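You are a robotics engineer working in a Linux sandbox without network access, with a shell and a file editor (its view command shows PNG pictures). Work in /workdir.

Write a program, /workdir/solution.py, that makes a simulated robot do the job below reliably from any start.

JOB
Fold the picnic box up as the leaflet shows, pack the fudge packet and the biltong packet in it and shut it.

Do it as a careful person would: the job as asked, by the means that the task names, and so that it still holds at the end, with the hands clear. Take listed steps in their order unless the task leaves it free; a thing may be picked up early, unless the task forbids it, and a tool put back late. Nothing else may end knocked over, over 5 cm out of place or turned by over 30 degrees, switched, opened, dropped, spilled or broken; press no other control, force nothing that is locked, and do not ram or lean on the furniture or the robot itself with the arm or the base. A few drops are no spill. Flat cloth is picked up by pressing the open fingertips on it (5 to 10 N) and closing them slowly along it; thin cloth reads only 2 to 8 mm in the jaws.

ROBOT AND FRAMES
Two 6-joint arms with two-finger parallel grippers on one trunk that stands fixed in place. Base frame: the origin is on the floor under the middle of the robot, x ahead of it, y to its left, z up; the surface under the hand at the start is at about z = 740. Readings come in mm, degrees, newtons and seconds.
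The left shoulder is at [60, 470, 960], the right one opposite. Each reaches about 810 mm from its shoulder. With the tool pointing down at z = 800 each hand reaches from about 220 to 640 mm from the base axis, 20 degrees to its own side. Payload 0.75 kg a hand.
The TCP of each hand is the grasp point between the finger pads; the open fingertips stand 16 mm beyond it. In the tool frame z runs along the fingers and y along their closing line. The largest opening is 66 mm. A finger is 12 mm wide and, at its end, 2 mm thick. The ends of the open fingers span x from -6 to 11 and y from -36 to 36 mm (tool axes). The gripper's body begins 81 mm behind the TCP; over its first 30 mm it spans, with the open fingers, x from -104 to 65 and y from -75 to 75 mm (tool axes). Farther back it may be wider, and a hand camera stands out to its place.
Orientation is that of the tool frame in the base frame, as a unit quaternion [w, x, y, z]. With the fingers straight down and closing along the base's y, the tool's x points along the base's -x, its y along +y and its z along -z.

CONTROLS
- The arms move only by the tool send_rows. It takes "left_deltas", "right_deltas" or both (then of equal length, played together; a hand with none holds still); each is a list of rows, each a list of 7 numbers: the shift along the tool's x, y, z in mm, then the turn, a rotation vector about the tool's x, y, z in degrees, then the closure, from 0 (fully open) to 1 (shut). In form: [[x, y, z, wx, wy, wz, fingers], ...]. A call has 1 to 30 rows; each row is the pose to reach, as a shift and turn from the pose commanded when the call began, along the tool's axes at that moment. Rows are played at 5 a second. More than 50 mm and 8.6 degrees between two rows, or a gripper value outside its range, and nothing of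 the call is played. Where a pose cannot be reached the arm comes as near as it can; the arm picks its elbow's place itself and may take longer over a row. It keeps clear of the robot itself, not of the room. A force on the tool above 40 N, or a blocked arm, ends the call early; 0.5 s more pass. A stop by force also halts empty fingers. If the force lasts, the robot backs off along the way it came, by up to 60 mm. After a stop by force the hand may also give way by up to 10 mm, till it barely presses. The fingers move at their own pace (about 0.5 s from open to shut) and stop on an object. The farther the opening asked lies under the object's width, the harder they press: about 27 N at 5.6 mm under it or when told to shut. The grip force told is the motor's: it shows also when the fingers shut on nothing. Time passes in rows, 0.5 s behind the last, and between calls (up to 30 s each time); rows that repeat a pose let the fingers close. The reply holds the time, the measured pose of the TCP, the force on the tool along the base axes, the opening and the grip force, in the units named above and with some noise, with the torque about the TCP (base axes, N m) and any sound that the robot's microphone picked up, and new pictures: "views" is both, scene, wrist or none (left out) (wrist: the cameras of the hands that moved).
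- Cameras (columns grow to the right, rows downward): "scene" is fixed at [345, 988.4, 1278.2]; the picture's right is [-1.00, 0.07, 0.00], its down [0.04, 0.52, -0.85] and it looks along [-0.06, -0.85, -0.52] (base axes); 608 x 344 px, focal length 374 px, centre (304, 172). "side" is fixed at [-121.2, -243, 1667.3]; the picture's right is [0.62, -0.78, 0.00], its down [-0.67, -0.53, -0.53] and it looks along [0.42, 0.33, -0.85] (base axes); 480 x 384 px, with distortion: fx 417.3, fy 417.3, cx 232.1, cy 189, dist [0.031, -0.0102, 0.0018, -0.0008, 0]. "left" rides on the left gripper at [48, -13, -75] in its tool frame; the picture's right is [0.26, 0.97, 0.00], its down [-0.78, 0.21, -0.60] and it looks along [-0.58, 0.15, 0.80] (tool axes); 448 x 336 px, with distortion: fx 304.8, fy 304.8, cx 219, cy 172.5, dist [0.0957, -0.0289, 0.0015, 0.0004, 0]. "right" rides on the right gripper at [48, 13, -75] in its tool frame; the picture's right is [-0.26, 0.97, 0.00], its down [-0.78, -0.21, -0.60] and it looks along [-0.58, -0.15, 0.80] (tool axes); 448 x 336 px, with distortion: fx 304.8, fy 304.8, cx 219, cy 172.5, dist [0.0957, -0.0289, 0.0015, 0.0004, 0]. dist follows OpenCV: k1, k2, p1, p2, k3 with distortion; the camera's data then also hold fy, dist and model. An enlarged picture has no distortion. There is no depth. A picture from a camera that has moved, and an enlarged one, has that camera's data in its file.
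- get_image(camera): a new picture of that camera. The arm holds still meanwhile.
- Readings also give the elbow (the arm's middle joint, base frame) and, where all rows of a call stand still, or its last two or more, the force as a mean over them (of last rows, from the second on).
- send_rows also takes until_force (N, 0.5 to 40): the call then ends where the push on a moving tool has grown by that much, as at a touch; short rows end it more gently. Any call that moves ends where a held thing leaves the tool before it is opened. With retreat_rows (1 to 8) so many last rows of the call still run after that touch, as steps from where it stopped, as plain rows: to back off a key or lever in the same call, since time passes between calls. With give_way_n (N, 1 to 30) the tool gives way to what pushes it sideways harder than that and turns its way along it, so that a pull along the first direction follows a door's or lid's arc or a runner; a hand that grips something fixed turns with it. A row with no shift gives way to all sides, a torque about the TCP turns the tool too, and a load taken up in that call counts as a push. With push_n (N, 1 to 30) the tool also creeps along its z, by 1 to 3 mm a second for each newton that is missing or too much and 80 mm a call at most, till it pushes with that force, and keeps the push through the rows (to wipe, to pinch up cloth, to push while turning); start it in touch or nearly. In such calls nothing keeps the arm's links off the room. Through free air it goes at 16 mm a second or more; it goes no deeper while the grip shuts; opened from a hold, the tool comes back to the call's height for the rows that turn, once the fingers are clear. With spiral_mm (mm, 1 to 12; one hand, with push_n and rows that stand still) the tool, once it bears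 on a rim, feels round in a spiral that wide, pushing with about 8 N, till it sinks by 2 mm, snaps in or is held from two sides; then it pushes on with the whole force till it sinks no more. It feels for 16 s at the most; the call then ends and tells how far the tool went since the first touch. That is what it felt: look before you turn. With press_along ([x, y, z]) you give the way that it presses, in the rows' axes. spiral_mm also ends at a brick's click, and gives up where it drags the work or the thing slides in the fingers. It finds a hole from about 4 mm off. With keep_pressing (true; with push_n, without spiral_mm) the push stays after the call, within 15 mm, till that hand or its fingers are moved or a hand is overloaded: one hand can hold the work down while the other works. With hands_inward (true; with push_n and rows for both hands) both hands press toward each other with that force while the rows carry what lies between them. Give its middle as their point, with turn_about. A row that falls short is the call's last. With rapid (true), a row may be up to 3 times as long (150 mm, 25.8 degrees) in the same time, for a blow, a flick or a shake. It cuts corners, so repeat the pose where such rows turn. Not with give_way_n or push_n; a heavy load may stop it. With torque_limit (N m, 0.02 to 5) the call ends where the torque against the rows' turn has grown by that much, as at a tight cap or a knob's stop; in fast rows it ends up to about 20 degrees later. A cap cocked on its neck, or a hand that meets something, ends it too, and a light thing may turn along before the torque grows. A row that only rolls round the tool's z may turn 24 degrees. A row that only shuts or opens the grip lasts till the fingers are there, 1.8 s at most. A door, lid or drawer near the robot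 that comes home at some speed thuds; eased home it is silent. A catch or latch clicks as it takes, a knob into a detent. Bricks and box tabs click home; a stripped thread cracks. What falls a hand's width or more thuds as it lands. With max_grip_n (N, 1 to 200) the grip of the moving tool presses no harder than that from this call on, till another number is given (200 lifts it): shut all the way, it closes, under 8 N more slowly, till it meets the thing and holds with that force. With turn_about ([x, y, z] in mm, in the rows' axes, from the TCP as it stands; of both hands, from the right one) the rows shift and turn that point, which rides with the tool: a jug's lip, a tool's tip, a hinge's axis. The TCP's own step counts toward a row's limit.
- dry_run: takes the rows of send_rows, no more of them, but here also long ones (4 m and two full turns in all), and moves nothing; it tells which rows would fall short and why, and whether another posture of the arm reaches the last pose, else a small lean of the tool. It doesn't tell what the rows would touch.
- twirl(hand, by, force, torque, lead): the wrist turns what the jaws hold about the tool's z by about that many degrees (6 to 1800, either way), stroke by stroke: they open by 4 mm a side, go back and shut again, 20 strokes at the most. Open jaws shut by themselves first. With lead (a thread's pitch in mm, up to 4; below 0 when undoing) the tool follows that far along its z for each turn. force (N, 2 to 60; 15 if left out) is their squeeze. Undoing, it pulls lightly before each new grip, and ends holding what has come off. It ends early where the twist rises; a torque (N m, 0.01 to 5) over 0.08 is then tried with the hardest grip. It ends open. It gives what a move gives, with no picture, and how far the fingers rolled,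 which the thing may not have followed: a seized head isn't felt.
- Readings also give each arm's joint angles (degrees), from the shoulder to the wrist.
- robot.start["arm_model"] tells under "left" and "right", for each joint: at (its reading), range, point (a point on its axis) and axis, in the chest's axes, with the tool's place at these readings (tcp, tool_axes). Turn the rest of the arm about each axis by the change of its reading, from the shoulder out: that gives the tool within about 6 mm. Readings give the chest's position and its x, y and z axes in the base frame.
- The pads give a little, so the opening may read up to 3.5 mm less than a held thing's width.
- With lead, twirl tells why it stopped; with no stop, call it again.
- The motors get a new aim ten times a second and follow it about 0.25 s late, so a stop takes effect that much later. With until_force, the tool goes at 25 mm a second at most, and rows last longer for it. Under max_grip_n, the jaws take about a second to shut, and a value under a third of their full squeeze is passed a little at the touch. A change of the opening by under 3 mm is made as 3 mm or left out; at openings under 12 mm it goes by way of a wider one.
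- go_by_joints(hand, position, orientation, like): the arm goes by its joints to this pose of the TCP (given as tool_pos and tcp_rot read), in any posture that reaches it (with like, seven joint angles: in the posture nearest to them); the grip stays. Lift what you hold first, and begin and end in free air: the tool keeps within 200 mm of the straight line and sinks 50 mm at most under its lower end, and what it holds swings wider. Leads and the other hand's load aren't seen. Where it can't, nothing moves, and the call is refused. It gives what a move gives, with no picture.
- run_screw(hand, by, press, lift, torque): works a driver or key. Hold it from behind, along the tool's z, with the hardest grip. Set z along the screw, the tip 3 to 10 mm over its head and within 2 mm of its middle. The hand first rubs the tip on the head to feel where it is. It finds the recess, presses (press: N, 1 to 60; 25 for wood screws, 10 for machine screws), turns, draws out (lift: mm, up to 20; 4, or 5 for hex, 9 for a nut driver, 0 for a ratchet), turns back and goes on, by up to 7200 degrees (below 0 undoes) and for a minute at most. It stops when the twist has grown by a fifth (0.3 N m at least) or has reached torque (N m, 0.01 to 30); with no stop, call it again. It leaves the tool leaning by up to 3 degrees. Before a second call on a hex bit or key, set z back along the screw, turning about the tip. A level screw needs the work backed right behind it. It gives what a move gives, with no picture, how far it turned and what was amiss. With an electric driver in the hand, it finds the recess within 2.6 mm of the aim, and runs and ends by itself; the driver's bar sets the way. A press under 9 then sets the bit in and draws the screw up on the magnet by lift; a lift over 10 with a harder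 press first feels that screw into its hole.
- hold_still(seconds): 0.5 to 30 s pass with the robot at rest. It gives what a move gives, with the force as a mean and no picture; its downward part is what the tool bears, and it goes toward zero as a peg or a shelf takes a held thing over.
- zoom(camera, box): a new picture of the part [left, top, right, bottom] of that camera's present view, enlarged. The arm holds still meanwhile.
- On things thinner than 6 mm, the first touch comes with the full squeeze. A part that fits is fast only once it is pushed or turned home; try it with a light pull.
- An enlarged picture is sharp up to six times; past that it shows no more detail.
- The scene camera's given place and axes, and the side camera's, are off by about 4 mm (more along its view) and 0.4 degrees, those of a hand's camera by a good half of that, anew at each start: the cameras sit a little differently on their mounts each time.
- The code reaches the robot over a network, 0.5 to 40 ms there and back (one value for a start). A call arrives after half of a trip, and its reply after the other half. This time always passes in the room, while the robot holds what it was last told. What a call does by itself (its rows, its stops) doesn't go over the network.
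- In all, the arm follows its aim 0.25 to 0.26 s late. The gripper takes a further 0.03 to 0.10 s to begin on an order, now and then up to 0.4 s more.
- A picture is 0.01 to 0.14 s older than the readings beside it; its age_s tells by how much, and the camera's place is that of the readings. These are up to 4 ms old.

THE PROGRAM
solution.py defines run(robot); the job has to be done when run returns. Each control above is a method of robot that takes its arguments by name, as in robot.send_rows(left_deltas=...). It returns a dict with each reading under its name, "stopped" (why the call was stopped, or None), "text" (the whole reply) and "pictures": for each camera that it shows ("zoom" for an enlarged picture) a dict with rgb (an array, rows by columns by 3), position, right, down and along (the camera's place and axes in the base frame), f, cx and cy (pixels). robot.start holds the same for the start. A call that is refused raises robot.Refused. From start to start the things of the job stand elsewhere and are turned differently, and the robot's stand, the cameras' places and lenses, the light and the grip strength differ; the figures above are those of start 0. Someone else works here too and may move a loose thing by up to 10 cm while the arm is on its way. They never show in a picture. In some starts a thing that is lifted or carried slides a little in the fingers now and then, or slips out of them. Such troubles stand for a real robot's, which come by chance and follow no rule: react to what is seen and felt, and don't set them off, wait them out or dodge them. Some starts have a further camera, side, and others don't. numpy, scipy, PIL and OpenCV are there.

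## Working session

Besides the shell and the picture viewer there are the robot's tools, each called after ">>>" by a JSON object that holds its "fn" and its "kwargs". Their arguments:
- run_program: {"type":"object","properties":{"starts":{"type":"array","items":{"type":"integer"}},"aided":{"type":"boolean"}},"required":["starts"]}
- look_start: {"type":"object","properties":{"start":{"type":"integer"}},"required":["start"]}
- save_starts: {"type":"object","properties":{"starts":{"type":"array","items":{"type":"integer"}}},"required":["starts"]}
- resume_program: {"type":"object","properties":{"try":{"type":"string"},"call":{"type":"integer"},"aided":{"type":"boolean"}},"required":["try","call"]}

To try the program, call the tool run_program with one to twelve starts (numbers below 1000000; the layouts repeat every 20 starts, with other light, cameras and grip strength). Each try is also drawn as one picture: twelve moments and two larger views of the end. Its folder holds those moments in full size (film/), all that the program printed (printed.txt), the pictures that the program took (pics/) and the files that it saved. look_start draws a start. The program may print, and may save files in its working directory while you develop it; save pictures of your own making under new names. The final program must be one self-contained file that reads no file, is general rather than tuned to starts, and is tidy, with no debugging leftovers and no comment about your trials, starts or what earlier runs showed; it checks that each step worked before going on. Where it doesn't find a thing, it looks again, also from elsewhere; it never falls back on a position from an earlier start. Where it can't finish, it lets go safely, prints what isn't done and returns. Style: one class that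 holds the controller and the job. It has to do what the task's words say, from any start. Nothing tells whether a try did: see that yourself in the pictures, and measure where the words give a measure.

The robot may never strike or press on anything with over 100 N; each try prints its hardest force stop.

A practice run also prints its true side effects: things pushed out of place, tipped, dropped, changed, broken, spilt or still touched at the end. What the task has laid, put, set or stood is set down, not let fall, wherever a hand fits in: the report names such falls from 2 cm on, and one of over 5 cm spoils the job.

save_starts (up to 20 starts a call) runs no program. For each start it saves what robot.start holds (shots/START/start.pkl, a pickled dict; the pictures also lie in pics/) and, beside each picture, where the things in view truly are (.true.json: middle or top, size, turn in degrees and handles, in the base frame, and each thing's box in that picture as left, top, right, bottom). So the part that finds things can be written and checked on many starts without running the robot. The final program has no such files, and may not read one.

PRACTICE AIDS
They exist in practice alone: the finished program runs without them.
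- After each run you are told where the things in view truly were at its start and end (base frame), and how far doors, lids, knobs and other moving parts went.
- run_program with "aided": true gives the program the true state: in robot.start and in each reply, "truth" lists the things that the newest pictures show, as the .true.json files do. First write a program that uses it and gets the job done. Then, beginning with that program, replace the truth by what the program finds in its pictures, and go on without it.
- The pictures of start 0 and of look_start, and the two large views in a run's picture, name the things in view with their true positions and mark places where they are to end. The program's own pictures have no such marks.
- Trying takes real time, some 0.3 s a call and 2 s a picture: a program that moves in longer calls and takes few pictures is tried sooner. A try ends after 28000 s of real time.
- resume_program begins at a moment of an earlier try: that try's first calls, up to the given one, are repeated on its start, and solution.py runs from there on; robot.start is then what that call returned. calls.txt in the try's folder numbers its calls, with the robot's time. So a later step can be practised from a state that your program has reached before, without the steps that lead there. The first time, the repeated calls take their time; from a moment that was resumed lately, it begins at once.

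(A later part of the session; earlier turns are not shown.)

```bash
cd /workdir; dev/br 055_start{0,1,2,3,5,7,8,12,13,15,17,19} | grep -v "END [a-z]*:" | cut -c1-420
```

```text
055_start0: ctwa@8 btbir@62 <FAILED@63> <FAILED@64> <FAILED@65> s <FAILED@75> <FAILED@76> <FAILED@77> s <FAILED@85> <FAILED@86> <FAILED@87> <FAILED@91> <FAILED@92> <FAILED@93> rtfs@93 .''<FAILED@121> <FAILED@122> <FAILED@123> ftns@123 s s s ....
   ![172] TROUBLE the near side slips off the finger
    s s s ....
   ![227] TROUBLE the near side slips off the finger
    s s s ....
   ![280] TROUBLE the near side slips off the finger
    s s ....
   ![323] TROUBLE the near side slips off the finger
    s s s ....
   ![375] TROUBLE the near side slips off the finger
    
   ![384] GAVE UP the near side slips off the finger
    
   END t=663 real=1935 
055_start1: ctwa@8 btbir@69 <FAILED@70> <FAILED@71> <FAILED@72> s <FAILED@86> <FAILED@87> <FAILED@88> <FAILED@92> <FAILED@93> <FAILED@94> rtfs@94 .''<FAILED@121> <FAILED@122> <FAILED@123> ftns@123 s s 
   ![145] TROUBLE right hand out of reach: row 3 (row 3: the arm would meet the robot's body; short by 4.0 mm and 0.0 degrees)
    s s ....
   ![190] TROUBLE the near side slips off the finger
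    <BAD@198> s .ftfs@220 s ftffe@251 s s ftfbe@291 s s 
   ![324] STOP stopped in row 5 (right hand): the force on the tool passed its limit at 40 N (the readings are from after the stop); the commanded pose is
    
   ![325] TROUBLE stopped in row 5 (right hand): the force on the tool passed its limit at 40 N (the readings are from after the stop); the commanded pose
    
   ![337] TROUBLE the box has been moved
    ftnfe@357 s ftnbe@387 s s 
   ![410] TROUBLE left hand out of reach: row 4 (row 4: the arm would meet the robot's body; short by 6.0 mm and 0.0 degrees)
    s s g 
   ![440] TROUBLE left hand out of reach: row 4 (row 4: the arm would meet the robot's body; short by 7.0 mm and 0.0 degrees)
    s g 
   ![457] TROUBLE left hand out of reach: row 4 (row 4: the arm would meet the robot's body; short by 7.0 mm and 0.0 degrees)
    
   ![467] GAVE UP left hand out of reach: row 4 (row 4: the arm would meet the robot's body; short by 7.0 mm and 0.0 degrees)
    
   END t=844 real=2399 
055_start2: ctwa@8 btbir@49 s rtfs@68 .''ftns@95 s ....
   ![132] TROUBLE the near side slips off the finger
    <BAD@140> ....
   ![167] TROUBLE the near side slips off the finger
    ....
   ![201] TROUBLE the near side slips off the finger
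    <BAD@209> .ftfs@228 ftffe@245 s ftfbe@278 ftnfe@295 ftnbe@311 s 
   ![334] STOP stopped in row 4 (left hand): the force on the tool passed its limit at 46 N (the readings are from after the stop); the commanded pose is 
    
   ![335] TROUBLE stopped in row 4 (left hand): the force on the tool passed its limit at 46 N (the readings are from after the stop); the commanded pose 
    ctwa@362 rtfwote@364 s s ..'s <FAILED@441> <FAILED@457> 
   ![474] STOP stopped in row 4 (right hand): the held thing left the tool; the commanded pose is now the measured one
    <FAILED@487> ftbwatf@488 'ctwa@515 ftfw@517 s .''ftnw@557 s s ...''ltlott@607 ptbp@607 s ptfp@643 stl@667 
   END t=1203 real=3523 
055_start3: ctwa@8 btbir@60 s rtfs@79 .''ftns@108 s ....
   ![146] TROUBLE the near side slips off the finger
    ....
   ![180] TROUBLE the near side slips off the finger
    ....
   ![213] TROUBLE the near side slips off the finger
    ....
   ![246] TROUBLE the near side slips off the finger
    ....
   ![281] TROUBLE the near side slips off the finger
    
   ![290] GAVE UP the near side slips off the finger
    
   END t=486 real=1447 
055_start5: ctwa@8 btbir@53 s rtfs@72 .''ftns@101 s ....
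   ![138] TROUBLE the near side slips off the finger
    ....
   ![174] TROUBLE the near side slips off the finger
    ....
   ![208] TROUBLE the near side slips off the finger
    <BAD@216> .ftfs@236 s ftffe@269 s s ftfbe@312 ftnfe@327 ftnbe@346 s ctwa@372 rtfwote@374 s s s s 
   ![432] TROUBLE the box is not where the hands have room
    s .'
   ![498] STOP stopped in row 4 (right hand): the held thing left the tool; the commanded pose is now the measured one
    <BAD@510> ftbwatf@510 '<BAD@540> ctwa@540 ftfw@542 s <FAILED@557> .''<FAILED@588> <FAILED@589> ftnw@590 s ....
   ![630] TROUBLE the near wing slips off the finger
    'ltlott@671 ptbp@671 s ptfp@705 stl@728 
   END t=1261 real=3720 
055_start7: ctwa@8 btbir@51 s rtfs@69 .''ftns@99 s ....
   ![138] TROUBLE the near side slips off the finger
    <BAD@146> ..'.ftfs@179 ftffe@199 s ftfbe@230 ftnfe@246 ftnbe@262 s 
   ![284] STOP stopped in row 5 (right hand): the force on the tool passed its limit at 40 N (the readings are from after the stop); the commanded pose is
    
   ![285] TROUBLE stopped in row 5 (right hand): the force on the tool passed its limit at 40 N (the readings are from after the stop); the commanded pose
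    
   ![310] STOP stopped in row 5 (right hand): the force on the tool passed its limit at 40 N (the readings are from after the stop); the commanded pose is
    
   ![311] TROUBLE stopped in row 5 (right hand): the force on the tool passed its limit at 40 N (the readings are from after the stop); the commanded pose
    ctwa@337 rtfwote@339 ..
   ![388] STOP stopped in row 3 (right hand): the held thing left the tool; the commanded pose is now the measured one
    ftbwatf@400 'ctwa@430 ftfw@432 s <FAILED@445> ''<FAILED@470> <FAILED@471> <FAILED@472> ftnw@472 s s ...''ltlott@521 ptbp@521 s ptfp@557 stl@580 <BAD@611> 
   END t=1074 real=3207 
055_start8: ctwa@8 btbir@10 s rtfs@26 ..''<FAILED@60> <FAILED@61> ftns@62 s s s ....
   ![113] TROUBLE the near side slips off the finger
    ....
   ![149] TROUBLE the near side slips off the finger
    s ''ftfs@182 s ftffe@215 s s s ftfbe@272 ftnfe@288 s ftnbe@319 s s 
   ![344] TROUBLE left hand out of reach: row 4 (row 4: the arm would meet the robot's body; short by 5.0 mm and 0.0 degrees)
    s s ctwa@380 rtfwote@382 s .'
   ![444] STOP stopped in row 4 (right hand): the held thing left the tool; the commanded pose is now the measured one
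    <BAD@455> ftbwatf@455 .'ctwa@489 ftfw@491 s <FAILED@506> <FAILED@507> .''<FAILED@536> <FAILED@537> <FAILED@538> ftnw@538 s .''ltlott@577 ptbp@577 s ptfp@615 stl@636 
   END t=1154 real=3439 
055_start12: ctwa@8 btbir@30 rtfs@35 .''ftns@65 ....
   ![92] TROUBLE the near side slips off the finger
    .ftfs@121 ftffe@142 s ftfbe@175 ftnfe@193 ftnbe@210 s 
   ![235] STOP stopped in row 5 (right hand): the force on the tool passed its limit at 40 N (the readings are from after the stop); the commanded pose is
    
   ![236] TROUBLE stopped in row 5 (right hand): the force on the tool passed its limit at 40 N (the readings are from after the stop); the commanded pose
    ctwa@262 rtfwote@264 s ..ftbwatf@334 '<BAD@364> ctwa@364 ftfw@366 s .''ftnw@405 s .''ltlott@444 ptbp@444 s 
   ![467] TROUBLE the biltong packet is not between the fingers
    ptfp@490 stl@515 <BAD@546> 
   END t=975 real=2902 
055_start13: ctwa@8 btbir@27 s rtfs@44 .''ftns@72 s ....
   ![112] TROUBLE the near side slips off the finger
    <BAD@120> ...'.
   ![148] STOP stopped in row 11 (right hand): the force on the tool passed its limit at 40 N (the readings are from after the stop); the commanded pose i
    
   ![149] TROUBLE stopped in row 11 (right hand): the force on the tool passed its limit at 40 N (the readings are from after the stop); the commanded pos
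    ftfs@179 s ftffe@213 ftfbe@228 ftnfe@245 ftnbe@261 s ctwa@294 rtfwote@296 s ....
   ![376] STOP stopped in row 4 (right hand): the held thing left the tool; the commanded pose is now the measured one
    ftbwatf@387 .'ctwa@419 ftfw@421 s .''ftnw@461 s ....
   ![498] TROUBLE the near wing slips off the finger
    ..''ltlott@538 ptbp@538 s ptfp@573 stl@594 <BAD@624> 
   END t=1134 real=3535 
055_start15: ctwa@8 btbir@28 s rtfs@47 .''ftns@77 s ....
   ![117] TROUBLE the near side slips off the finger
    ....
   ![151] TROUBLE the near side slips off the finger
    <BAD@159> .ftfs@179 s ftffe@213 s ftfbe@236 ftnfe@252 ftnbe@269 
   ![282] STOP stopped in row 5 (right hand): the force on the tool passed its limit at 40 N (the readings are from after the stop); the commanded pose is
    
   ![283] TROUBLE stopped in row 5 (right hand): the force on the tool passed its limit at 40 N (the readings are from after the stop); the commanded pose
    ctwa@309 rtfwote@311 s ..'
   ![373] STOP stopped in row 3 (right hand): the held thing left the tool; the commanded pose is now the measured one
    
   ![375] STOP stopped in row 4 (right hand): the held thing left the tool; the commanded pose is now the measured one
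    ftbwatf@386 'ctwa@414 ftfw@416 s .''ftnw@459 s ...''ltlott@508 ptbp@508 s ptfp@543 stl@563 <BAD@591> 
   END t=1046 real=3246 
055_start17: ctwa@8 btbir@30 rtfs@35 .''ftns@65 s ....
   ![107] TROUBLE the near side slips off the finger
    <BAD@115> ....
   ![143] TROUBLE the near side slips off the finger
    .ftfs@170 ftffe@191 s s ftfbe@232 ftnfe@251 ftnbe@267 s ctwa@297 rtfwote@299 s ..'<FAILED@347> s <FAILED@362> <FAILED@380> <FAILED@406> ftbwatf@407 .'ctwa@441 ftfw@443 s <FAILED@454> .''ftnw@484 s s ...''ltlott@532 ptbp@532 s ptfp@571 stl@592 
   END t=1089 real=3375 
055_start19: ctwa@8 btbir@56 s s rtfs@87 .''ftns@117 ....
   ![144] TROUBLE the near side slips off the finger
    .
   ![162] STOP stopped in row 11 (right hand): the force on the tool passed its limit at 40 N (the readings are from after the stop); the commanded pose i
    
   ![163] TROUBLE stopped in row 11 (right hand): the force on the tool passed its limit at 40 N (the readings are from after the stop); the commanded pos
    s ftfs@209 ftffe@230 s ftfbe@262 ftnfe@279 ftnbe@296 s ctwa@324 rtfwote@326 s .'
   ![386] STOP stopped in row 3 (right hand): the held thing left the tool; the commanded pose is now the measured one
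    
   ![388] STOP stopped in row 4 (right hand): the held thing left the tool; the commanded pose is now the measured one
    <FAILED@399> <BAD@400> ftbwatf@400 'ctwa@430 ftfw@432 s .''ftnw@475 s ..''ltlott@518 ptbp@518 s 
   ![546] STOP stopped in row 5 (right hand): the held thing left the tool; the commanded pose is now the measured one
    
   ![548] TROUBLE the biltong packet is not between the fingers
    ptfp@578 stl@603 
   END t=1110 real=3354 
```

View /workdir/runs/055_start12/film.png

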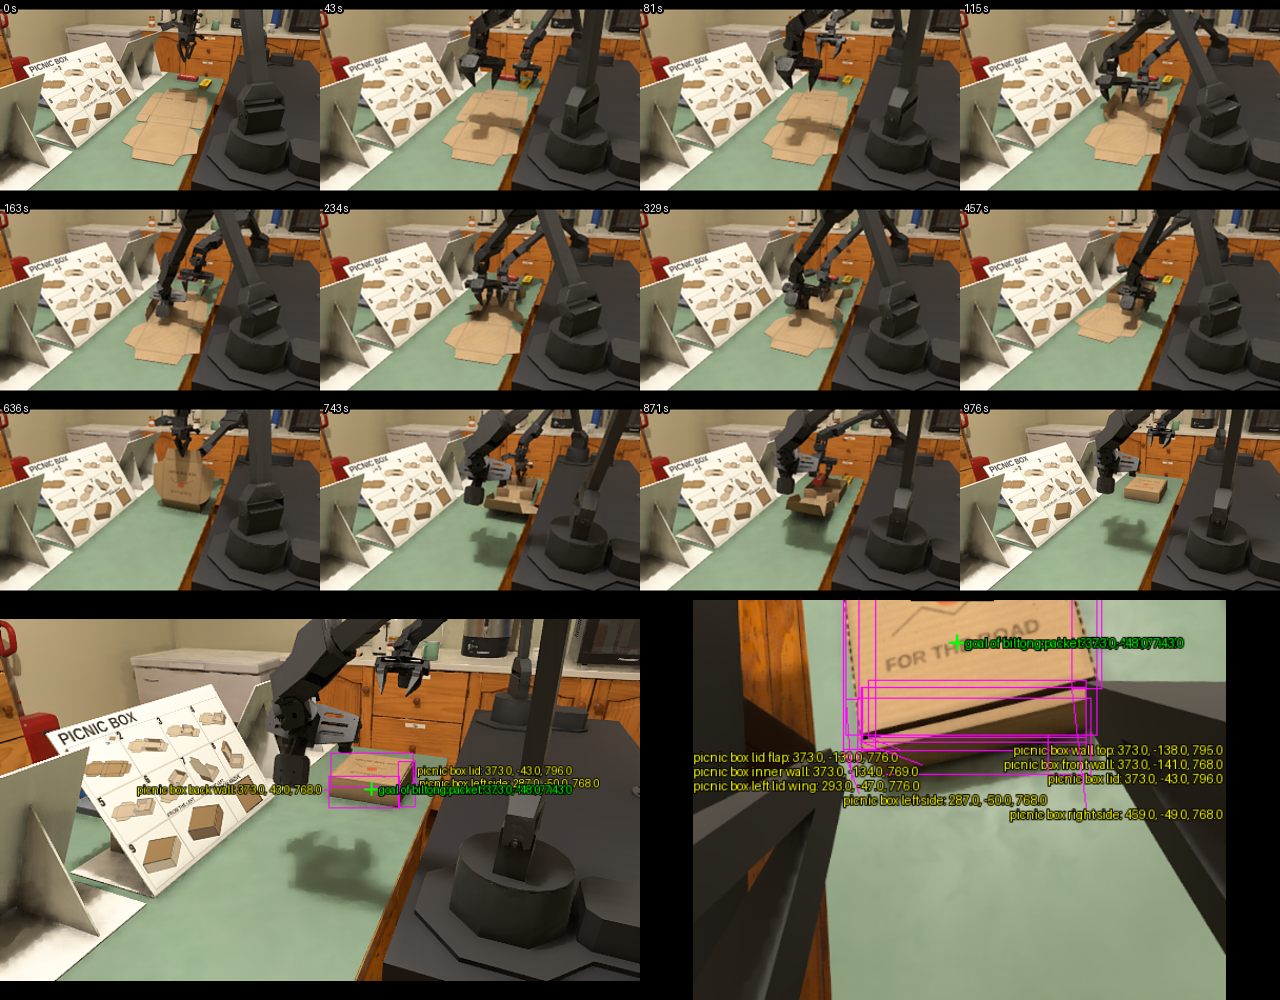

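```bash
cd /workdir; for s in 3 12 17; do echo == $s; awk '/STEP raise the far/,/STEP fold the far side/' runs/055_start$s/out.txt | grep "engaged\|stroke\|released" | head -16 | cut -c1-190; done
```

```text
== 3
[91] t=191 engaged L + [79.4 49.2 6.5] - [139.4 49.4 1.9] err [-1.1 -0.7 2.0] F [12.5 -1.6 -3.0] gap 60.1 gf 5.7
[92] t=193 stroke 0 40 9 L + [58.0 41.7 37.9] - [115.5 40.5 32.7] err [-12.2 -8.6 -1.9] F [4.2 -3.7 -2.8] gap 57.7 gf 0.1 | fs:4 [0.2 1.2 -0.1]
[93] t=195 released | fs:4 [0.2 1.2 -0.1]
[95] t=197 engaged L + [78.6 48.4 7.3] - [138.5 48.4 2.8] err [-1.9 -0.7 2.9] F [12.4 -0.9 -3.0] gap 60.1 gf 4.9
[96] t=199 stroke 0 40 9 L + [67.7 48.8 36.7] - [126.4 48.7 32.1] err [-1.8 -0.4 -2.4] F [8.2 -5.3 -4.7] gap 58.9 gf 1.7 | fs:42 [0.2 1.2 -0.1]
[97] t=201 released | fs:17 [0.2 1.2 -0.1]
[99] t=204 engaged L + [76.0 46.7 5.4] - [134.8 46.3 1.0] err [-4.2 -3.7 -1.1] F [8.9 -3.4 -1.6] gap 58.9 gf 2.6
[100] t=206 stroke 12 60 5 L + [48.7 46.7 39.4] - [106.9 46.5 34.5] err [-7.3 -3.5 -3.2] F [6.1 -3.3 -3.9] gap 58.5 gf 1.5 | fs:66 [0.2 0.2 -0.1]
[131] t=258 engaged R + [-72.6 -62.8 5.4] - [-138.3 -58.2 2.5] err [2.1 1.4 2.4] F [-13.3 -4.2 -1.2] gap 65.9 gf 0.2
[132] t=260 stroke 0 40 9 R + [-41.3 -75.0 36.4] - [-106.6 -67.6 32.6] err [23.5 -8.7 -1.9] F [0.7 0.1 -1.9] gap 65.9 gf 0.0 | fs:80 [1.8 -0.4 0.3]
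[133] t=261 released | fs:80 [1.8 -0.4 0.3]
[135] t=264 engaged R + [-72.7 -63.4 5.7] - [-138.3 -58.2 2.6] err [3.4 0.7 2.6] F [-12.8 -3.6 -0.4] gap 65.9 gf 0.0
[136] t=266 stroke 0 40 9 R + [-42.3 -74.3 36.3] - [-107.6 -66.7 32.6] err [22.8 -8.5 -1.9] F [-0.1 0.5 -1.8] gap 65.9 gf 0.1 | fs:80 [1.8 -0.4 0.6]
[137] t=268 released | fs:80 [1.8 -0.4 0.6]
[139] t=270 engaged R + [-73.0 -63.9 5.6] - [-138.6 -58.3 2.5] err [3.5 -0.3 2.5] F [-14.7 -2.6 -0.8] gap 65.9 gf 0.7
[140] t=272 stroke 0 40 11 R + [-42.5 -73.4 37.8] - [-107.8 -65.8 33.8] err [22.7 -7.6 -0.7] F [0.0 0.9 -2.4] gap 65.9 gf 0.0 | fs:80 [1.8 -0.4 0.6]
== 12
[48] t=101 engaged L + [79.7 48.6 5.3] - [139.6 47.3 0.6] err [-3.0 -0.1 0.6] F [11.4 -0.0 -3.0] gap 60.1 gf 5.6
[49] t=103 stroke 0 40 9 L + [58.0 42.4 36.9] - [115.8 39.9 31.4] err [-15.3 -7.5 -3.1] F [4.0 -3.7 -2.3] gap 58.1 gf 0.1 | fs:5 [-2.1 0.1 0.9]
[50] t=104 released | fs:5 [-2.1 0.1 0.9]
[52] t=107 engaged L + [80.0 46.7 6.6] - [139.9 45.2 1.8] err [-4.0 -1.2 1.9] F [11.5 -1.1 -1.9] gap 60.1 gf 5.2
[53] t=109 stroke 0 40 9 L + [68.4 47.4 36.5] - [127.2 45.5 31.6] err [-4.6 -1.2 -2.9] F [8.5 -5.6 -3.2] gap 59.0 gf 2.4 | fs:43 [-2.1 0.1 1.2]
[54] t=110 released | fs:18 [-2.1 0.1 1.2]
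[56] t=113 engaged L + [77.0 43.6 5.1] - [135.8 41.7 0.3] err [-6.6 -4.8 -1.8] F [7.7 -3.1 -1.8] gap 59.0 gf 2.2
[57] t=116 stroke 12 60 5 L + [49.7 44.0 38.3] - [107.9 41.8 33.2] err [-9.8 -5.3 -4.6] F [7.5 -3.7 -4.8] gap 58.5 gf 1.5 | fs:66 [-2.1 0.1 1.2]
[77] t=149 engaged R + [-73.1 -64.9 4.7] - [-138.8 -60.1 1.7] err [1.7 -0.9 1.7] F [-14.6 -6.8 -0.2] gap 66.0 gf 0.3
[78] t=151 stroke 0 40 9 R + [-41.2 -77.4 36.6] - [-106.7 -70.4 32.8] err [22.3 -11.1 -1.8] F [1.1 0.8 -2.2] gap 66.0 gf 0.1 | fs:81 [0.9 -0.4 0.1]
[79] t=152 released | fs:81 [0.9 -0.4 0.1]
[81] t=155 engaged R + [-73.4 -65.2 2.9] - [-139.2 -60.7 -0.2] err [1.4 -1.4 -0.2] F [-14.1 -5.8 -1.6] gap 66.0 gf 0.1
[82] t=157 stroke 0 40 9 R + [-42.2 -75.3 37.1] - [-107.7 -68.3 32.9] err [21.4 -9.0 -1.6] F [-0.5 -0.1 -2.7] gap 66.0 gf 0.0 | fs:81 [0.9 -0.4 0.1]
[83] t=159 released | fs:81 [0.9 -0.4 0.1]
[85] t=161 engaged R + [-73.5 -64.2 3.0] - [-139.2 -59.2 -0.1] err [1.7 -0.7 -0.1] F [-15.7 -5.4 -1.4] gap 66.0 gf 0.1
[86] t=163 stroke 0 40 11 R + [-41.4 -76.3 37.1] - [-106.9 -69.1 33.0] err [22.5 -10.6 -1.6] F [0.5 -0.4 -2.3] gap 66.0 gf 0.2 | fs:81 [0.9 -0.4 0.4]
== 17
[48] t=101 engaged L + [81.5 51.9 5.2] - [141.0 50.9 0.3] err [-2.6 2.6 0.4] F [14.5 -2.2 -3.8] gap 59.7 gf 5.8
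[49] t=102 stroke 0 40 9 L + [59.4 42.9 37.9] - [117.1 41.0 32.3] err [-14.1 -7.6 -2.3] F [4.9 -3.5 -1.7] gap 58.0 gf 0.1 | fs:4 [-2.3 -0.7 0.9]
[50] t=104 released | fs:4 [-2.3 -0.7 0.9]
[52] t=107 engaged L + [80.8 50.6 4.6] - [140.0 49.5 -0.3] err [-3.5 1.1 -0.2] F [12.7 -1.6 -2.6] gap 59.4 gf 4.6
[53] t=109 stroke 0 40 9 L + [67.8 50.3 36.7] - [126.2 49.0 31.6] err [-5.4 0.5 -2.9] F [8.4 -3.7 -4.4] gap 58.6 gf 2.3 | fs:44 [-2.3 -0.7 0.9]
[54] t=110 released | fs:19 [-2.3 -0.7 0.9]
[56] t=113 engaged L + [76.7 45.4 6.2] - [135.3 43.9 1.3] err [-7.0 -4.5 -0.8] F [8.3 -3.3 -1.0] gap 58.9 gf 3.3
[57] t=115 stroke 12 60 5 L + [47.8 45.3 39.0] - [106.1 43.4 33.6] err [-11.6 -5.4 -4.1] F [7.6 -4.3 -5.0] gap 58.6 gf 1.9 | fs:69 [-2.3 -0.7 0.9]
[92] t=170 engaged R + [-72.9 -63.0 4.2] - [-138.8 -58.3 1.3] err [0.4 1.9 1.4] F [-12.3 -2.3 -0.4] gap 66.1 gf 0.1
[93] t=172 stroke 0 40 9 R + [-38.9 -75.1 37.3] - [-104.4 -67.6 33.3] err [23.4 -7.8 -1.2] F [0.7 1.6 -1.9] gap 66.1 gf 0.0 | fs:78 [-0.9 0.9 0.5]
[94] t=174 released | fs:78 [-0.9 0.9 0.5]
[96] t=176 engaged R + [-72.7 -63.2 4.6] - [-138.5 -58.2 1.6] err [0.9 1.5 1.6] F [-9.9 0.3 -1.3] gap 66.1 gf 0.1
[97] t=178 stroke 0 40 9 R + [-38.0 -74.1 37.5] - [-103.5 -66.1 33.5] err [24.7 -7.0 -1.0] F [0.5 1.1 -2.6] gap 66.1 gf 0.0 | fs:78 [-0.9 0.9 0.8]
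[98] t=180 released | fs:78 [-0.9 0.9 0.8]
[100] t=183 engaged R + [-73.4 -64.5 6.1] - [-138.8 -55.5 2.5] err [11.1 -0.2 2.5] F [-14.9 -4.7 -1.8] gap 66.1 gf 0.1
[101] t=185 stroke 0 40 11 R + [-56.4 -75.1 37.8] - [-121.2 -62.6 34.0] err [21.9 -11.5 -0.5] F [-0.0 1.0 -1.6] gap 66.1 gf 0.0 | fs:78 [10.1 3.0 4.9]
```

```bash
cd /workdir; for s in 13 17; do echo == $s; awk '/STEP fold the near wing/,/STEP lift/' runs/055_start$s/out.txt | grep "engaged\|stroke" | head -10 | sed 's/|.*bw:/| bw:/; s/| fs.*iw:[0-9]*/|/' | cut -c1-170; done; for s in 12 17 2; do echo == $s;  awk '/STEP fold the near side/,/STEP fold the far side/' runs/055_start$s/out.txt | grep "look\|TROUB\|over" | cut -c1-170; done; grep -n "def side" -A22 dev/st1.py dev/prim.py | cut -c1-220 | head -40
```

```text
== 13
[483] t=876 engaged L + [-125.3 244.5 -1.8] - [-61.5 244.8 1.2] err [2.6 2.6 -1.7] F [-11.9 2.8 -2.7] gap 63.9 gf 5.4
[484] t=878 stroke 0 40 9 L + [-106.1 244.6 29.8] - [-44.2 246.4 33.5] err [11.4 2.6 0.9] F [-0.2 -0.2 -2.9] gap 62.0 gf 0.0 | bw:10 l:3 fwg:93 fl:65 [-1.0 2.4 -0.3]
[487] t=883 engaged L + [-125.2 244.6 -1.9] - [-61.8 245.3 1.2] err [2.5 2.7 -1.9] F [-11.0 3.0 -3.5] gap 63.5 gf 5.1
[488] t=885 stroke 0 40 9 L + [-105.8 244.7 29.7] - [-44.0 246.4 33.4] err [11.6 2.6 0.8] F [0.7 0.7 -3.3] gap 62.0 gf 0.1 | bw:10 l:3 fwg:93 fl:65 [-1.0 2.4 -0.3]
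[491] t=889 engaged L + [-125.3 242.8 -1.1] - [-60.6 243.8 2.2] err [3.1 -0.1 -1.0] F [-13.9 -0.6 -1.7] gap 64.8 gf 7.8
[492] t=891 stroke 0 40 11 L + [-106.9 244.7 29.8] - [-45.0 246.3 33.7] err [10.6 1.7 0.9] F [0.2 0.6 -3.4] gap 62.0 gf 0.0 | bw:10 l:3 fwg:93 nwg:5 fl:65 [-1.0 1.4 -0.3]
[495] t=896 engaged L + [-123.9 246.3 -1.4] - [-60.5 246.3 1.7] err [2.4 2.7 -1.4] F [-8.9 2.2 -1.7] gap 63.5 gf 4.3
[496] t=898 stroke 0 40 7 L + [-104.3 247.0 30.2] - [-42.4 248.6 33.8] err [11.8 3.3 1.2] F [-0.1 -0.3 -2.3] gap 62.0 gf 0.1 | bw:10 l:3 fwg:93 nwg:10 fl:65 [-1.0 1.4 0.0
[518] t=929 engaged L + [-123.9 246.3 -1.3] - [-60.4 246.5 1.7] err [2.8 3.1 -1.2] F [-11.1 2.6 -1.7] gap 63.5 gf 5.0
[519] t=930 stroke 0 40 9 L + [-109.1 243.8 29.9] - [-47.2 244.7 33.5] err [7.3 0.6 1.0] F [-0.3 -0.1 -2.9] gap 62.0 gf 0.1 | bw:9 l:2 fwg:93 nwg:12 fl:65 [-0.3 2.0 0.1]
== 17
[508] t=893 engaged L + [-124.0 244.9 -1.5] - [-60.3 244.4 1.7] err [2.0 0.1 -1.4] F [-12.1 1.3 -4.0] gap 63.8 gf 5.7
[509] t=895 stroke 0 40 9 L + [-104.6 247.4 29.7] - [-42.6 247.9 33.4] err [11.0 2.6 0.8] F [0.2 0.3 -2.6] gap 62.1 gf 0.1 | bw:10 l:2 fwg:95 fl:66 [-0.2 0.9 0.3]
[512] t=900 engaged L + [-124.2 246.0 -1.5] - [-60.4 245.4 1.6] err [1.8 1.2 -1.4] F [-12.3 2.4 -1.5] gap 63.8 gf 6.4
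[513] t=902 stroke 0 40 9 L + [-104.7 247.2 29.4] - [-42.7 247.8 33.4] err [11.0 2.5 0.5] F [0.6 0.5 -2.1] gap 62.1 gf 0.1 | bw:10 l:2 fwg:95 fl:66 [-0.2 0.9 0.3]
[516] t=906 engaged L + [-123.8 246.6 -1.3] - [-59.8 246.0 1.7] err [2.3 1.8 -1.3] F [-16.4 2.5 -1.6] gap 64.1 gf 7.0
[517] t=908 stroke 0 40 11 L + [-104.0 248.4 30.4] - [-42.0 249.3 34.0] err [12.6 4.1 1.4] F [0.1 -0.1 -1.8] gap 62.1 gf 0.1 | bw:10 l:2 fwg:95 nwg:3 fl:66 [-0.2 0.9 0.1]
[520] t=912 engaged L + [-125.0 244.8 -1.1] - [-61.6 244.6 1.7] err [1.8 0.5 -1.0] F [-10.1 1.3 -1.0] gap 63.5 gf 4.4
[521] t=914 stroke 0 40 7 L + [-116.0 244.4 25.7] - [-53.5 244.4 28.3] err [0.8 0.1 -3.3] F [-5.1 -1.7 -6.0] gap 62.6 gf 2.3 | bw:10 l:2 fwg:95 nwg:40 fl:66 [-0.2 0.9 0.1
[524] t=918 engaged L + [-122.3 246.2 -1.2] - [-59.5 246.0 1.7] err [3.5 1.9 -1.5] F [-6.6 0.6 -1.8] gap 62.9 gf 3.3
[525] t=921 stroke 12 60 5 L + [-102.5 246.3 26.3] - [-39.9 246.4 29.2] err [2.8 2.1 -3.9] F [-5.1 -1.1 -4.9] gap 62.6 gf 2.7 | bw:10 l:2 fwg:95 nwg:61 fl:66 [-0.2 0.9 0.
== 12
[92] t=171 TROUBLE the near side slips off the finger | fs:81 ns:11 [0.9 -0.4 0.4]
[100] look ok [369.7 124.4 9.0] err [-0.4 -0.9 0.0] nbe:8 nfe:-17 | true fs:81 ns:11
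[117] t=207 over R + [-29.0 -60.3 14.9] - [-48.8 -58.9 14.1] err [-0.4 -0.6 -1.9] F [-9.8 -2.2 21.5] gap 19.8 gf 4.2 | fs:81 ns:161 nbe:-79 nfe:-79 [1.4 -1.1 0.4]
[121] look ok [371.1 123.6 9.1] err [-0.1 0.3 -0.2] nbe:-4 | true fs:81 ns:89 nbe:-43 nfe:-43
== 17
[79] look ok [431.0 78.7 -0.4] err [-0.1 -0.9 -0.5]  | true fs:78
[107] t=192 TROUBLE the near side slips off the finger | fs:78 [10.1 3.0 5.2]
[115] look BAD [439.7 81.0 4.3] err [-0.4 -0.7 -0.5] ns:42 nbe:-9 | true fs:78
[143] t=242 TROUBLE the near side slips off the finger | fs:78 ns:20 [0.5 -0.3 1.1]
[151] look ok [438.9 80.9 4.9] err [-0.3 -0.8 -0.5] ns:-8 nbe:9 nfe:-16 | true fs:78 ns:20
[166] t=277 over R + [-25.6 -62.2 17.4] - [-45.0 -60.8 16.6] err [0.5 -0.3 0.6] F [-13.9 -4.5 23.2] gap 19.4 gf 5.1 | fs:78 ns:162 nbe:-79 nfe:-79 [-1.7 0.8 0.5]
[170] look ok [438.4 81.1 5.0] err [0.2 -0.6 -0.4]  | true fs:78 ns:91 nbe:-43 nfe:-43
== 2
[106] look ok [391.5 89.8 0.3] err [0.1 0.5 0.2] fbe:6 | true fs:79
[132] t=237 TROUBLE the near side slips off the finger | fs:79 [2.9 -1.5 1.7]
[140] look BAD [392.9 88.8 2.2] err [-0.5 0.6 0.5] fbe:6 nfe:-22 | true fs:79
[167] t=286 TROUBLE the near side slips off the finger | fs:79 [0.5 -0.6 0.5]
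[175] look ok [392.3 88.7 2.9] err [-0.1 0.4 0.2] fbe:6 nbe:3 | true fs:79
[201] t=334 TROUBLE the near side slips off the finger | fs:79 ns:18 [1.1 -2.4 1.4]
[209] look BAD [391.8 87.9 4.3] err [-0.6 0.6 0.1] ns:-6 fbe:5 nbe:-32 nfe:-14 | true fs:79 ns:18
[224] t=369 over R + [-25.9 -63.1 17.3] - [-45.1 -61.8 16.6] err [0.9 -2.4 0.5] F [-12.9 -7.8 24.0] gap 19.3 gf 4.4 | fs:79 ns:162 nbe:-79 nfe:-79 [-0.4 -0.6 -0.1]
[228] look ok [391.6 87.9 4.1] err [0.2 0.6 -0.0] fbe:4 nbe:-3 | true fs:79 ns:89 nbe:-43 nfe:-43
dev/st1.py:29:    def side(s,k,presses=((145,10),)):
dev/st1.py-30-        name='right side' if k>0 else 'left side'; L,R=s.L,s.R; Q=s.S.Q; n=Q@A(k,0,0)
dev/st1.py-31-        s.hold(R,-60*k,0,Rx(35)@DOWN if k>0 else Rz(-15)@Rx(42)@Rz(15)@DOWN,F=3*n); hp=lambda:s.W(86.5*k,42,1.4); P=lambda b,r:arcp(hp(),n,b,r)[0]; N=lambda b:-n*sd(b)+A(0,0,cd(b))
dev/st1.py-32-        r,o,Rh=s.lift(L,P,n,53.2,-k,lambda:s.ang(name),G=58 if k>0 else 66,roll=4 if k>0 else 2); s.stroke(L,P,n,53.2,o,r,60)
dev/st1.py-33-        s.T.go(L,s.track(L,[(P(b,r),g,-H*n) for g,b,r,H in ((50,72,45,5),(42,85,42,4),(34,100,42,4),(26,112,42,4))],Rh,-k))
dev/st1.py-34-        for top,t in presses:
dev/st1.py-35-            s.T.go(L,s.track(L,[(P(b,43),22 if b<130 else 14,F*N(b)) for b,F in ((112,4),(122,4.5),(133,5),(139,6),(145,7),(150,11),(153,13)) if b<=top],Rh,-k))
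dev/st1.py-36-            if t: s.wait(t)
dev/st1.py-37-            s.look(f'over {top} {t}',(60*k,0,40),300)
dev/st1.py-38-            s.T.go(L,s.track(L,[(P(b,43),g,F*N(b)) for b,g,F in ((135,22,3),(120,26,1),(105,34,0),(90,42,0),(75,50,0),(65,58,0))],Rh,-k))
dev/st1.py-39-        s.go(L,[(P(65,43)+A(0,0,40),)],o); s.aside(L); s.free(R); s.look('rest',(60*k,0,40),300)
dev/st1.py-40-    def ear(s,a,ku,kv,tilt=20):
dev/st1.py-41-        name=f"{'right' if ku>0 else 'left'} {'back' if kv>0 else 'front'} ear"; Q=s.S.Q; sign=-ku*kv
dev/st1.py-42-        R=Q@Rx(-kv*tilt)@upright(A(ku,0,0),sign); R0=Q@Rx(-kv*tilt)@Ry(5*ku)@upright(A(ku,0,0),sign); P=lambda u,v,z:s.W(u*ku,v*kv,z); o=TIP(sign*22.5)
dev/st1.py-43-        s.hop(a,P(116,124,62),R0,1-45/66,o)
dev/st1.py-44-        s.go(a,[(P(116,124,15),),(P(88,126,15),),(P(75,122,15),),(P(64,113,16),),(P(57,100,18),R),(P(55,84,22),)],o,9)
dev/st1.py-45-        s.T.go(a,s.track(a,[(P(55,84,22),g,Z3) for g in (34,23,13,13)],R,sign)+s.track(a,[(P(u,v,24),g,Z3) for u,v,g in ((45,92,13),(48,100,13),(50,104,26),(51,105,40),(52,105,54),(52,105,66),(52,103,66),(5
dev/st1.py-46-        s.T.go(a,[(a.ik(P(87,54,24)-R@TIP(),R),g,Z3,np.zeros(6)) for g in (.2,.4,.6,.8,1,1,1)]); s.wait(2); s.look('flat',(70*ku,90*kv,30),260); print('   gap',s.c.r[a.h+'_finger_gap'],s.c.r[a.h+'_grasp_for
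dev/st1.py-47-        s.T.go(a,a.stay(.6)+a.stay(.3)); s.go(a,[(P(87,54,90),)],TIP(),16); s.look(name)
dev/st1.py-48-    def ears(s):
dev/st1.py-49-        L,R=s.L,s.R
dev/st1.py-50-        s.hold(R,0,-20,Rx(32)@DOWN,20); s.ear(L,1,1); s.ear(L,-1,1); s.aside(L); s.aside(R)
dev/st1.py-51-        s.hold(L,0,20,Rx(-32)@DOWN,20); s.ear(R,1,-1,32); s.ear(R,-1,-1,20); s.aside(R); s.free(L)
--
dev/st1.py:116:    def side2(s,k,top=145,t=10):
dev/st1.py-117-        name='right side' if k>0 else 'left side'; L,R=s.L,s.R; Q=s.S.Q; n=Q@A(k,0,0); Z=A(0,0,1)
dev/st1.py-118-        s.hold(R,-60*k,0,Rx(35)@DOWN if k>0 else Rz(-15)@Rx(42)@Rz(15)@DOWN,F=3*n); hp=lambda:s.W(86.5*k,15,1.4); P=lambda b,r:arcp(hp(),n,b,r)[0]; N=lambda b:-n*sd(b)+A(0,0,cd(b))
dev/st1.py-119-        o=A(8,0,16); Rh=Q@Rz(180)@DOWN
dev/st1.py-120-        s.hop(L,P(0,61)+Z*9,Rh,1,o)
dev/st1.py-121-        for i in range(4):
dev/st1.py-122-            r=s.ang(name)
dev/st1.py-123-            if r>6: break
dev/st1.py-124-            s.stroke(L,P,n,53.2,o,r,40); s.look('up',(86*k,15,20),200)
dev/st1.py-125-            s.go(L,[(P(24,53),None,None,-2*n),(P(12,57),None,None,Z3),(P(0,63)+Z*10,)],o,8,dF=3); s.look('lift',(86*k,15,20),200)
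dev/st1.py-126-        else: raise RuntimeError('no lift')
dev/st1.py-127-        s.stroke(L,P,n,53.2,o,r,60); s.look('60',(86*k,15,20),200)
dev/st1.py-128-        s.go(L,[(P(b,r),None,None,-H*n) for b,r,H in ((72,45,5),(85,42,4),(100,42,4))]+[(P(b,43),None,None,F*N(b)) for b,F in ((112,4),(122,4.5),(133,5),(139,6),(145,7))],o)
dev/st1.py-129-        s.wait(t); s.look(f'over {top} {t}',(60*k,0,40),300)
dev/st1.py-130-        s.go(L,[(P(b,43),None,None,F*N(b)) for b,F in ((135,3),(120,1),(105,0),(90,0),(75,0),(65,0))]+[(P(65,43)+Z*40,)],o); s.aside(L); s.free(R); s.look('rest',(60*k,0,40),300)
dev/st1.py-131-    def front2(s,held=False,F=5,dv=0,dz=0,fine=True):
```

```bash
cd /workdir; ls; ls src dev runs | head -150; wc -l src/*.py solution.py
```

```text
__pycache__
dev
pics
runs
shots
solution.py
src
start0
dev:
_st.py
an.py
arm.py
ba.py
blank.png
blank_raw.png
br
build
cal.py
devjob.py
e1.py
e10.py
e11.py
e12.py
e13.py
e14.py
e15.py
e16.py
e17.py
e18.py
e19.py
e2.py
e20.py
e21.py
e22.py
e23.py
e24.py
e25.py
e26.py
e27.py
e28.py
e29.py
e3.py
e30.py
e31.py
e32.py
e33.py
e34.py
e4.py
e40.py
e41.py
e5.py
e6.py
e7.py
e8.py
e9.py
ed.py
geo.py
kin.py
l2
lay.py
lib.py
loc
m.png
m2.png
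mk
mont.py
prim.py
rs
scene0.png
scene12.png
scene18.png
scene6.png
show
sim.py
sim2.py
st.py
st1.py
st2.py
st3.py
st4.py
st5.py
states.py
stiff.py
strk.py
summ.py
sw.sh
t.py
tab.py
tail.py
tp.py
tv.py
tv2.py
vis.py
x1.py

runs:
002_start5
003_start6
004_start18
005_start12
005_start18
005_start4
006_start12
006_start18
007_start12
007_start18
008_start18
009_start12
010_start12
011_start12
012_start12
013_start12
014_start12
015_start12
016_start12
017_start12
018_start12
019_start12
020_start12
021_start12
022_start12
023_start12
024_start12
025_start18
026_start12
027_start12
028_start12
029_start12
030_start12
031_start12
032_start12
033_start12
034_start12
035_start12
036_start12
037_start12
038_start12
039_start12
040_start12
041_start12
042_start12
043_start12
044_start12
045_start12
046_start12
047_start12
048_start12
049_start0
049_start15
049_start19
049_start2
050_start0
050_start1
050_start10
050_start11
050_start15
050_start16
050_start17
   154 src/p1.py
    93 src/p2.py
   164 src/p3.py
   269 src/p4.py
   154 src/p5.py
   400 src/p6.py
   206 src/p7.py
  1571 solution.py
  3011 total
```

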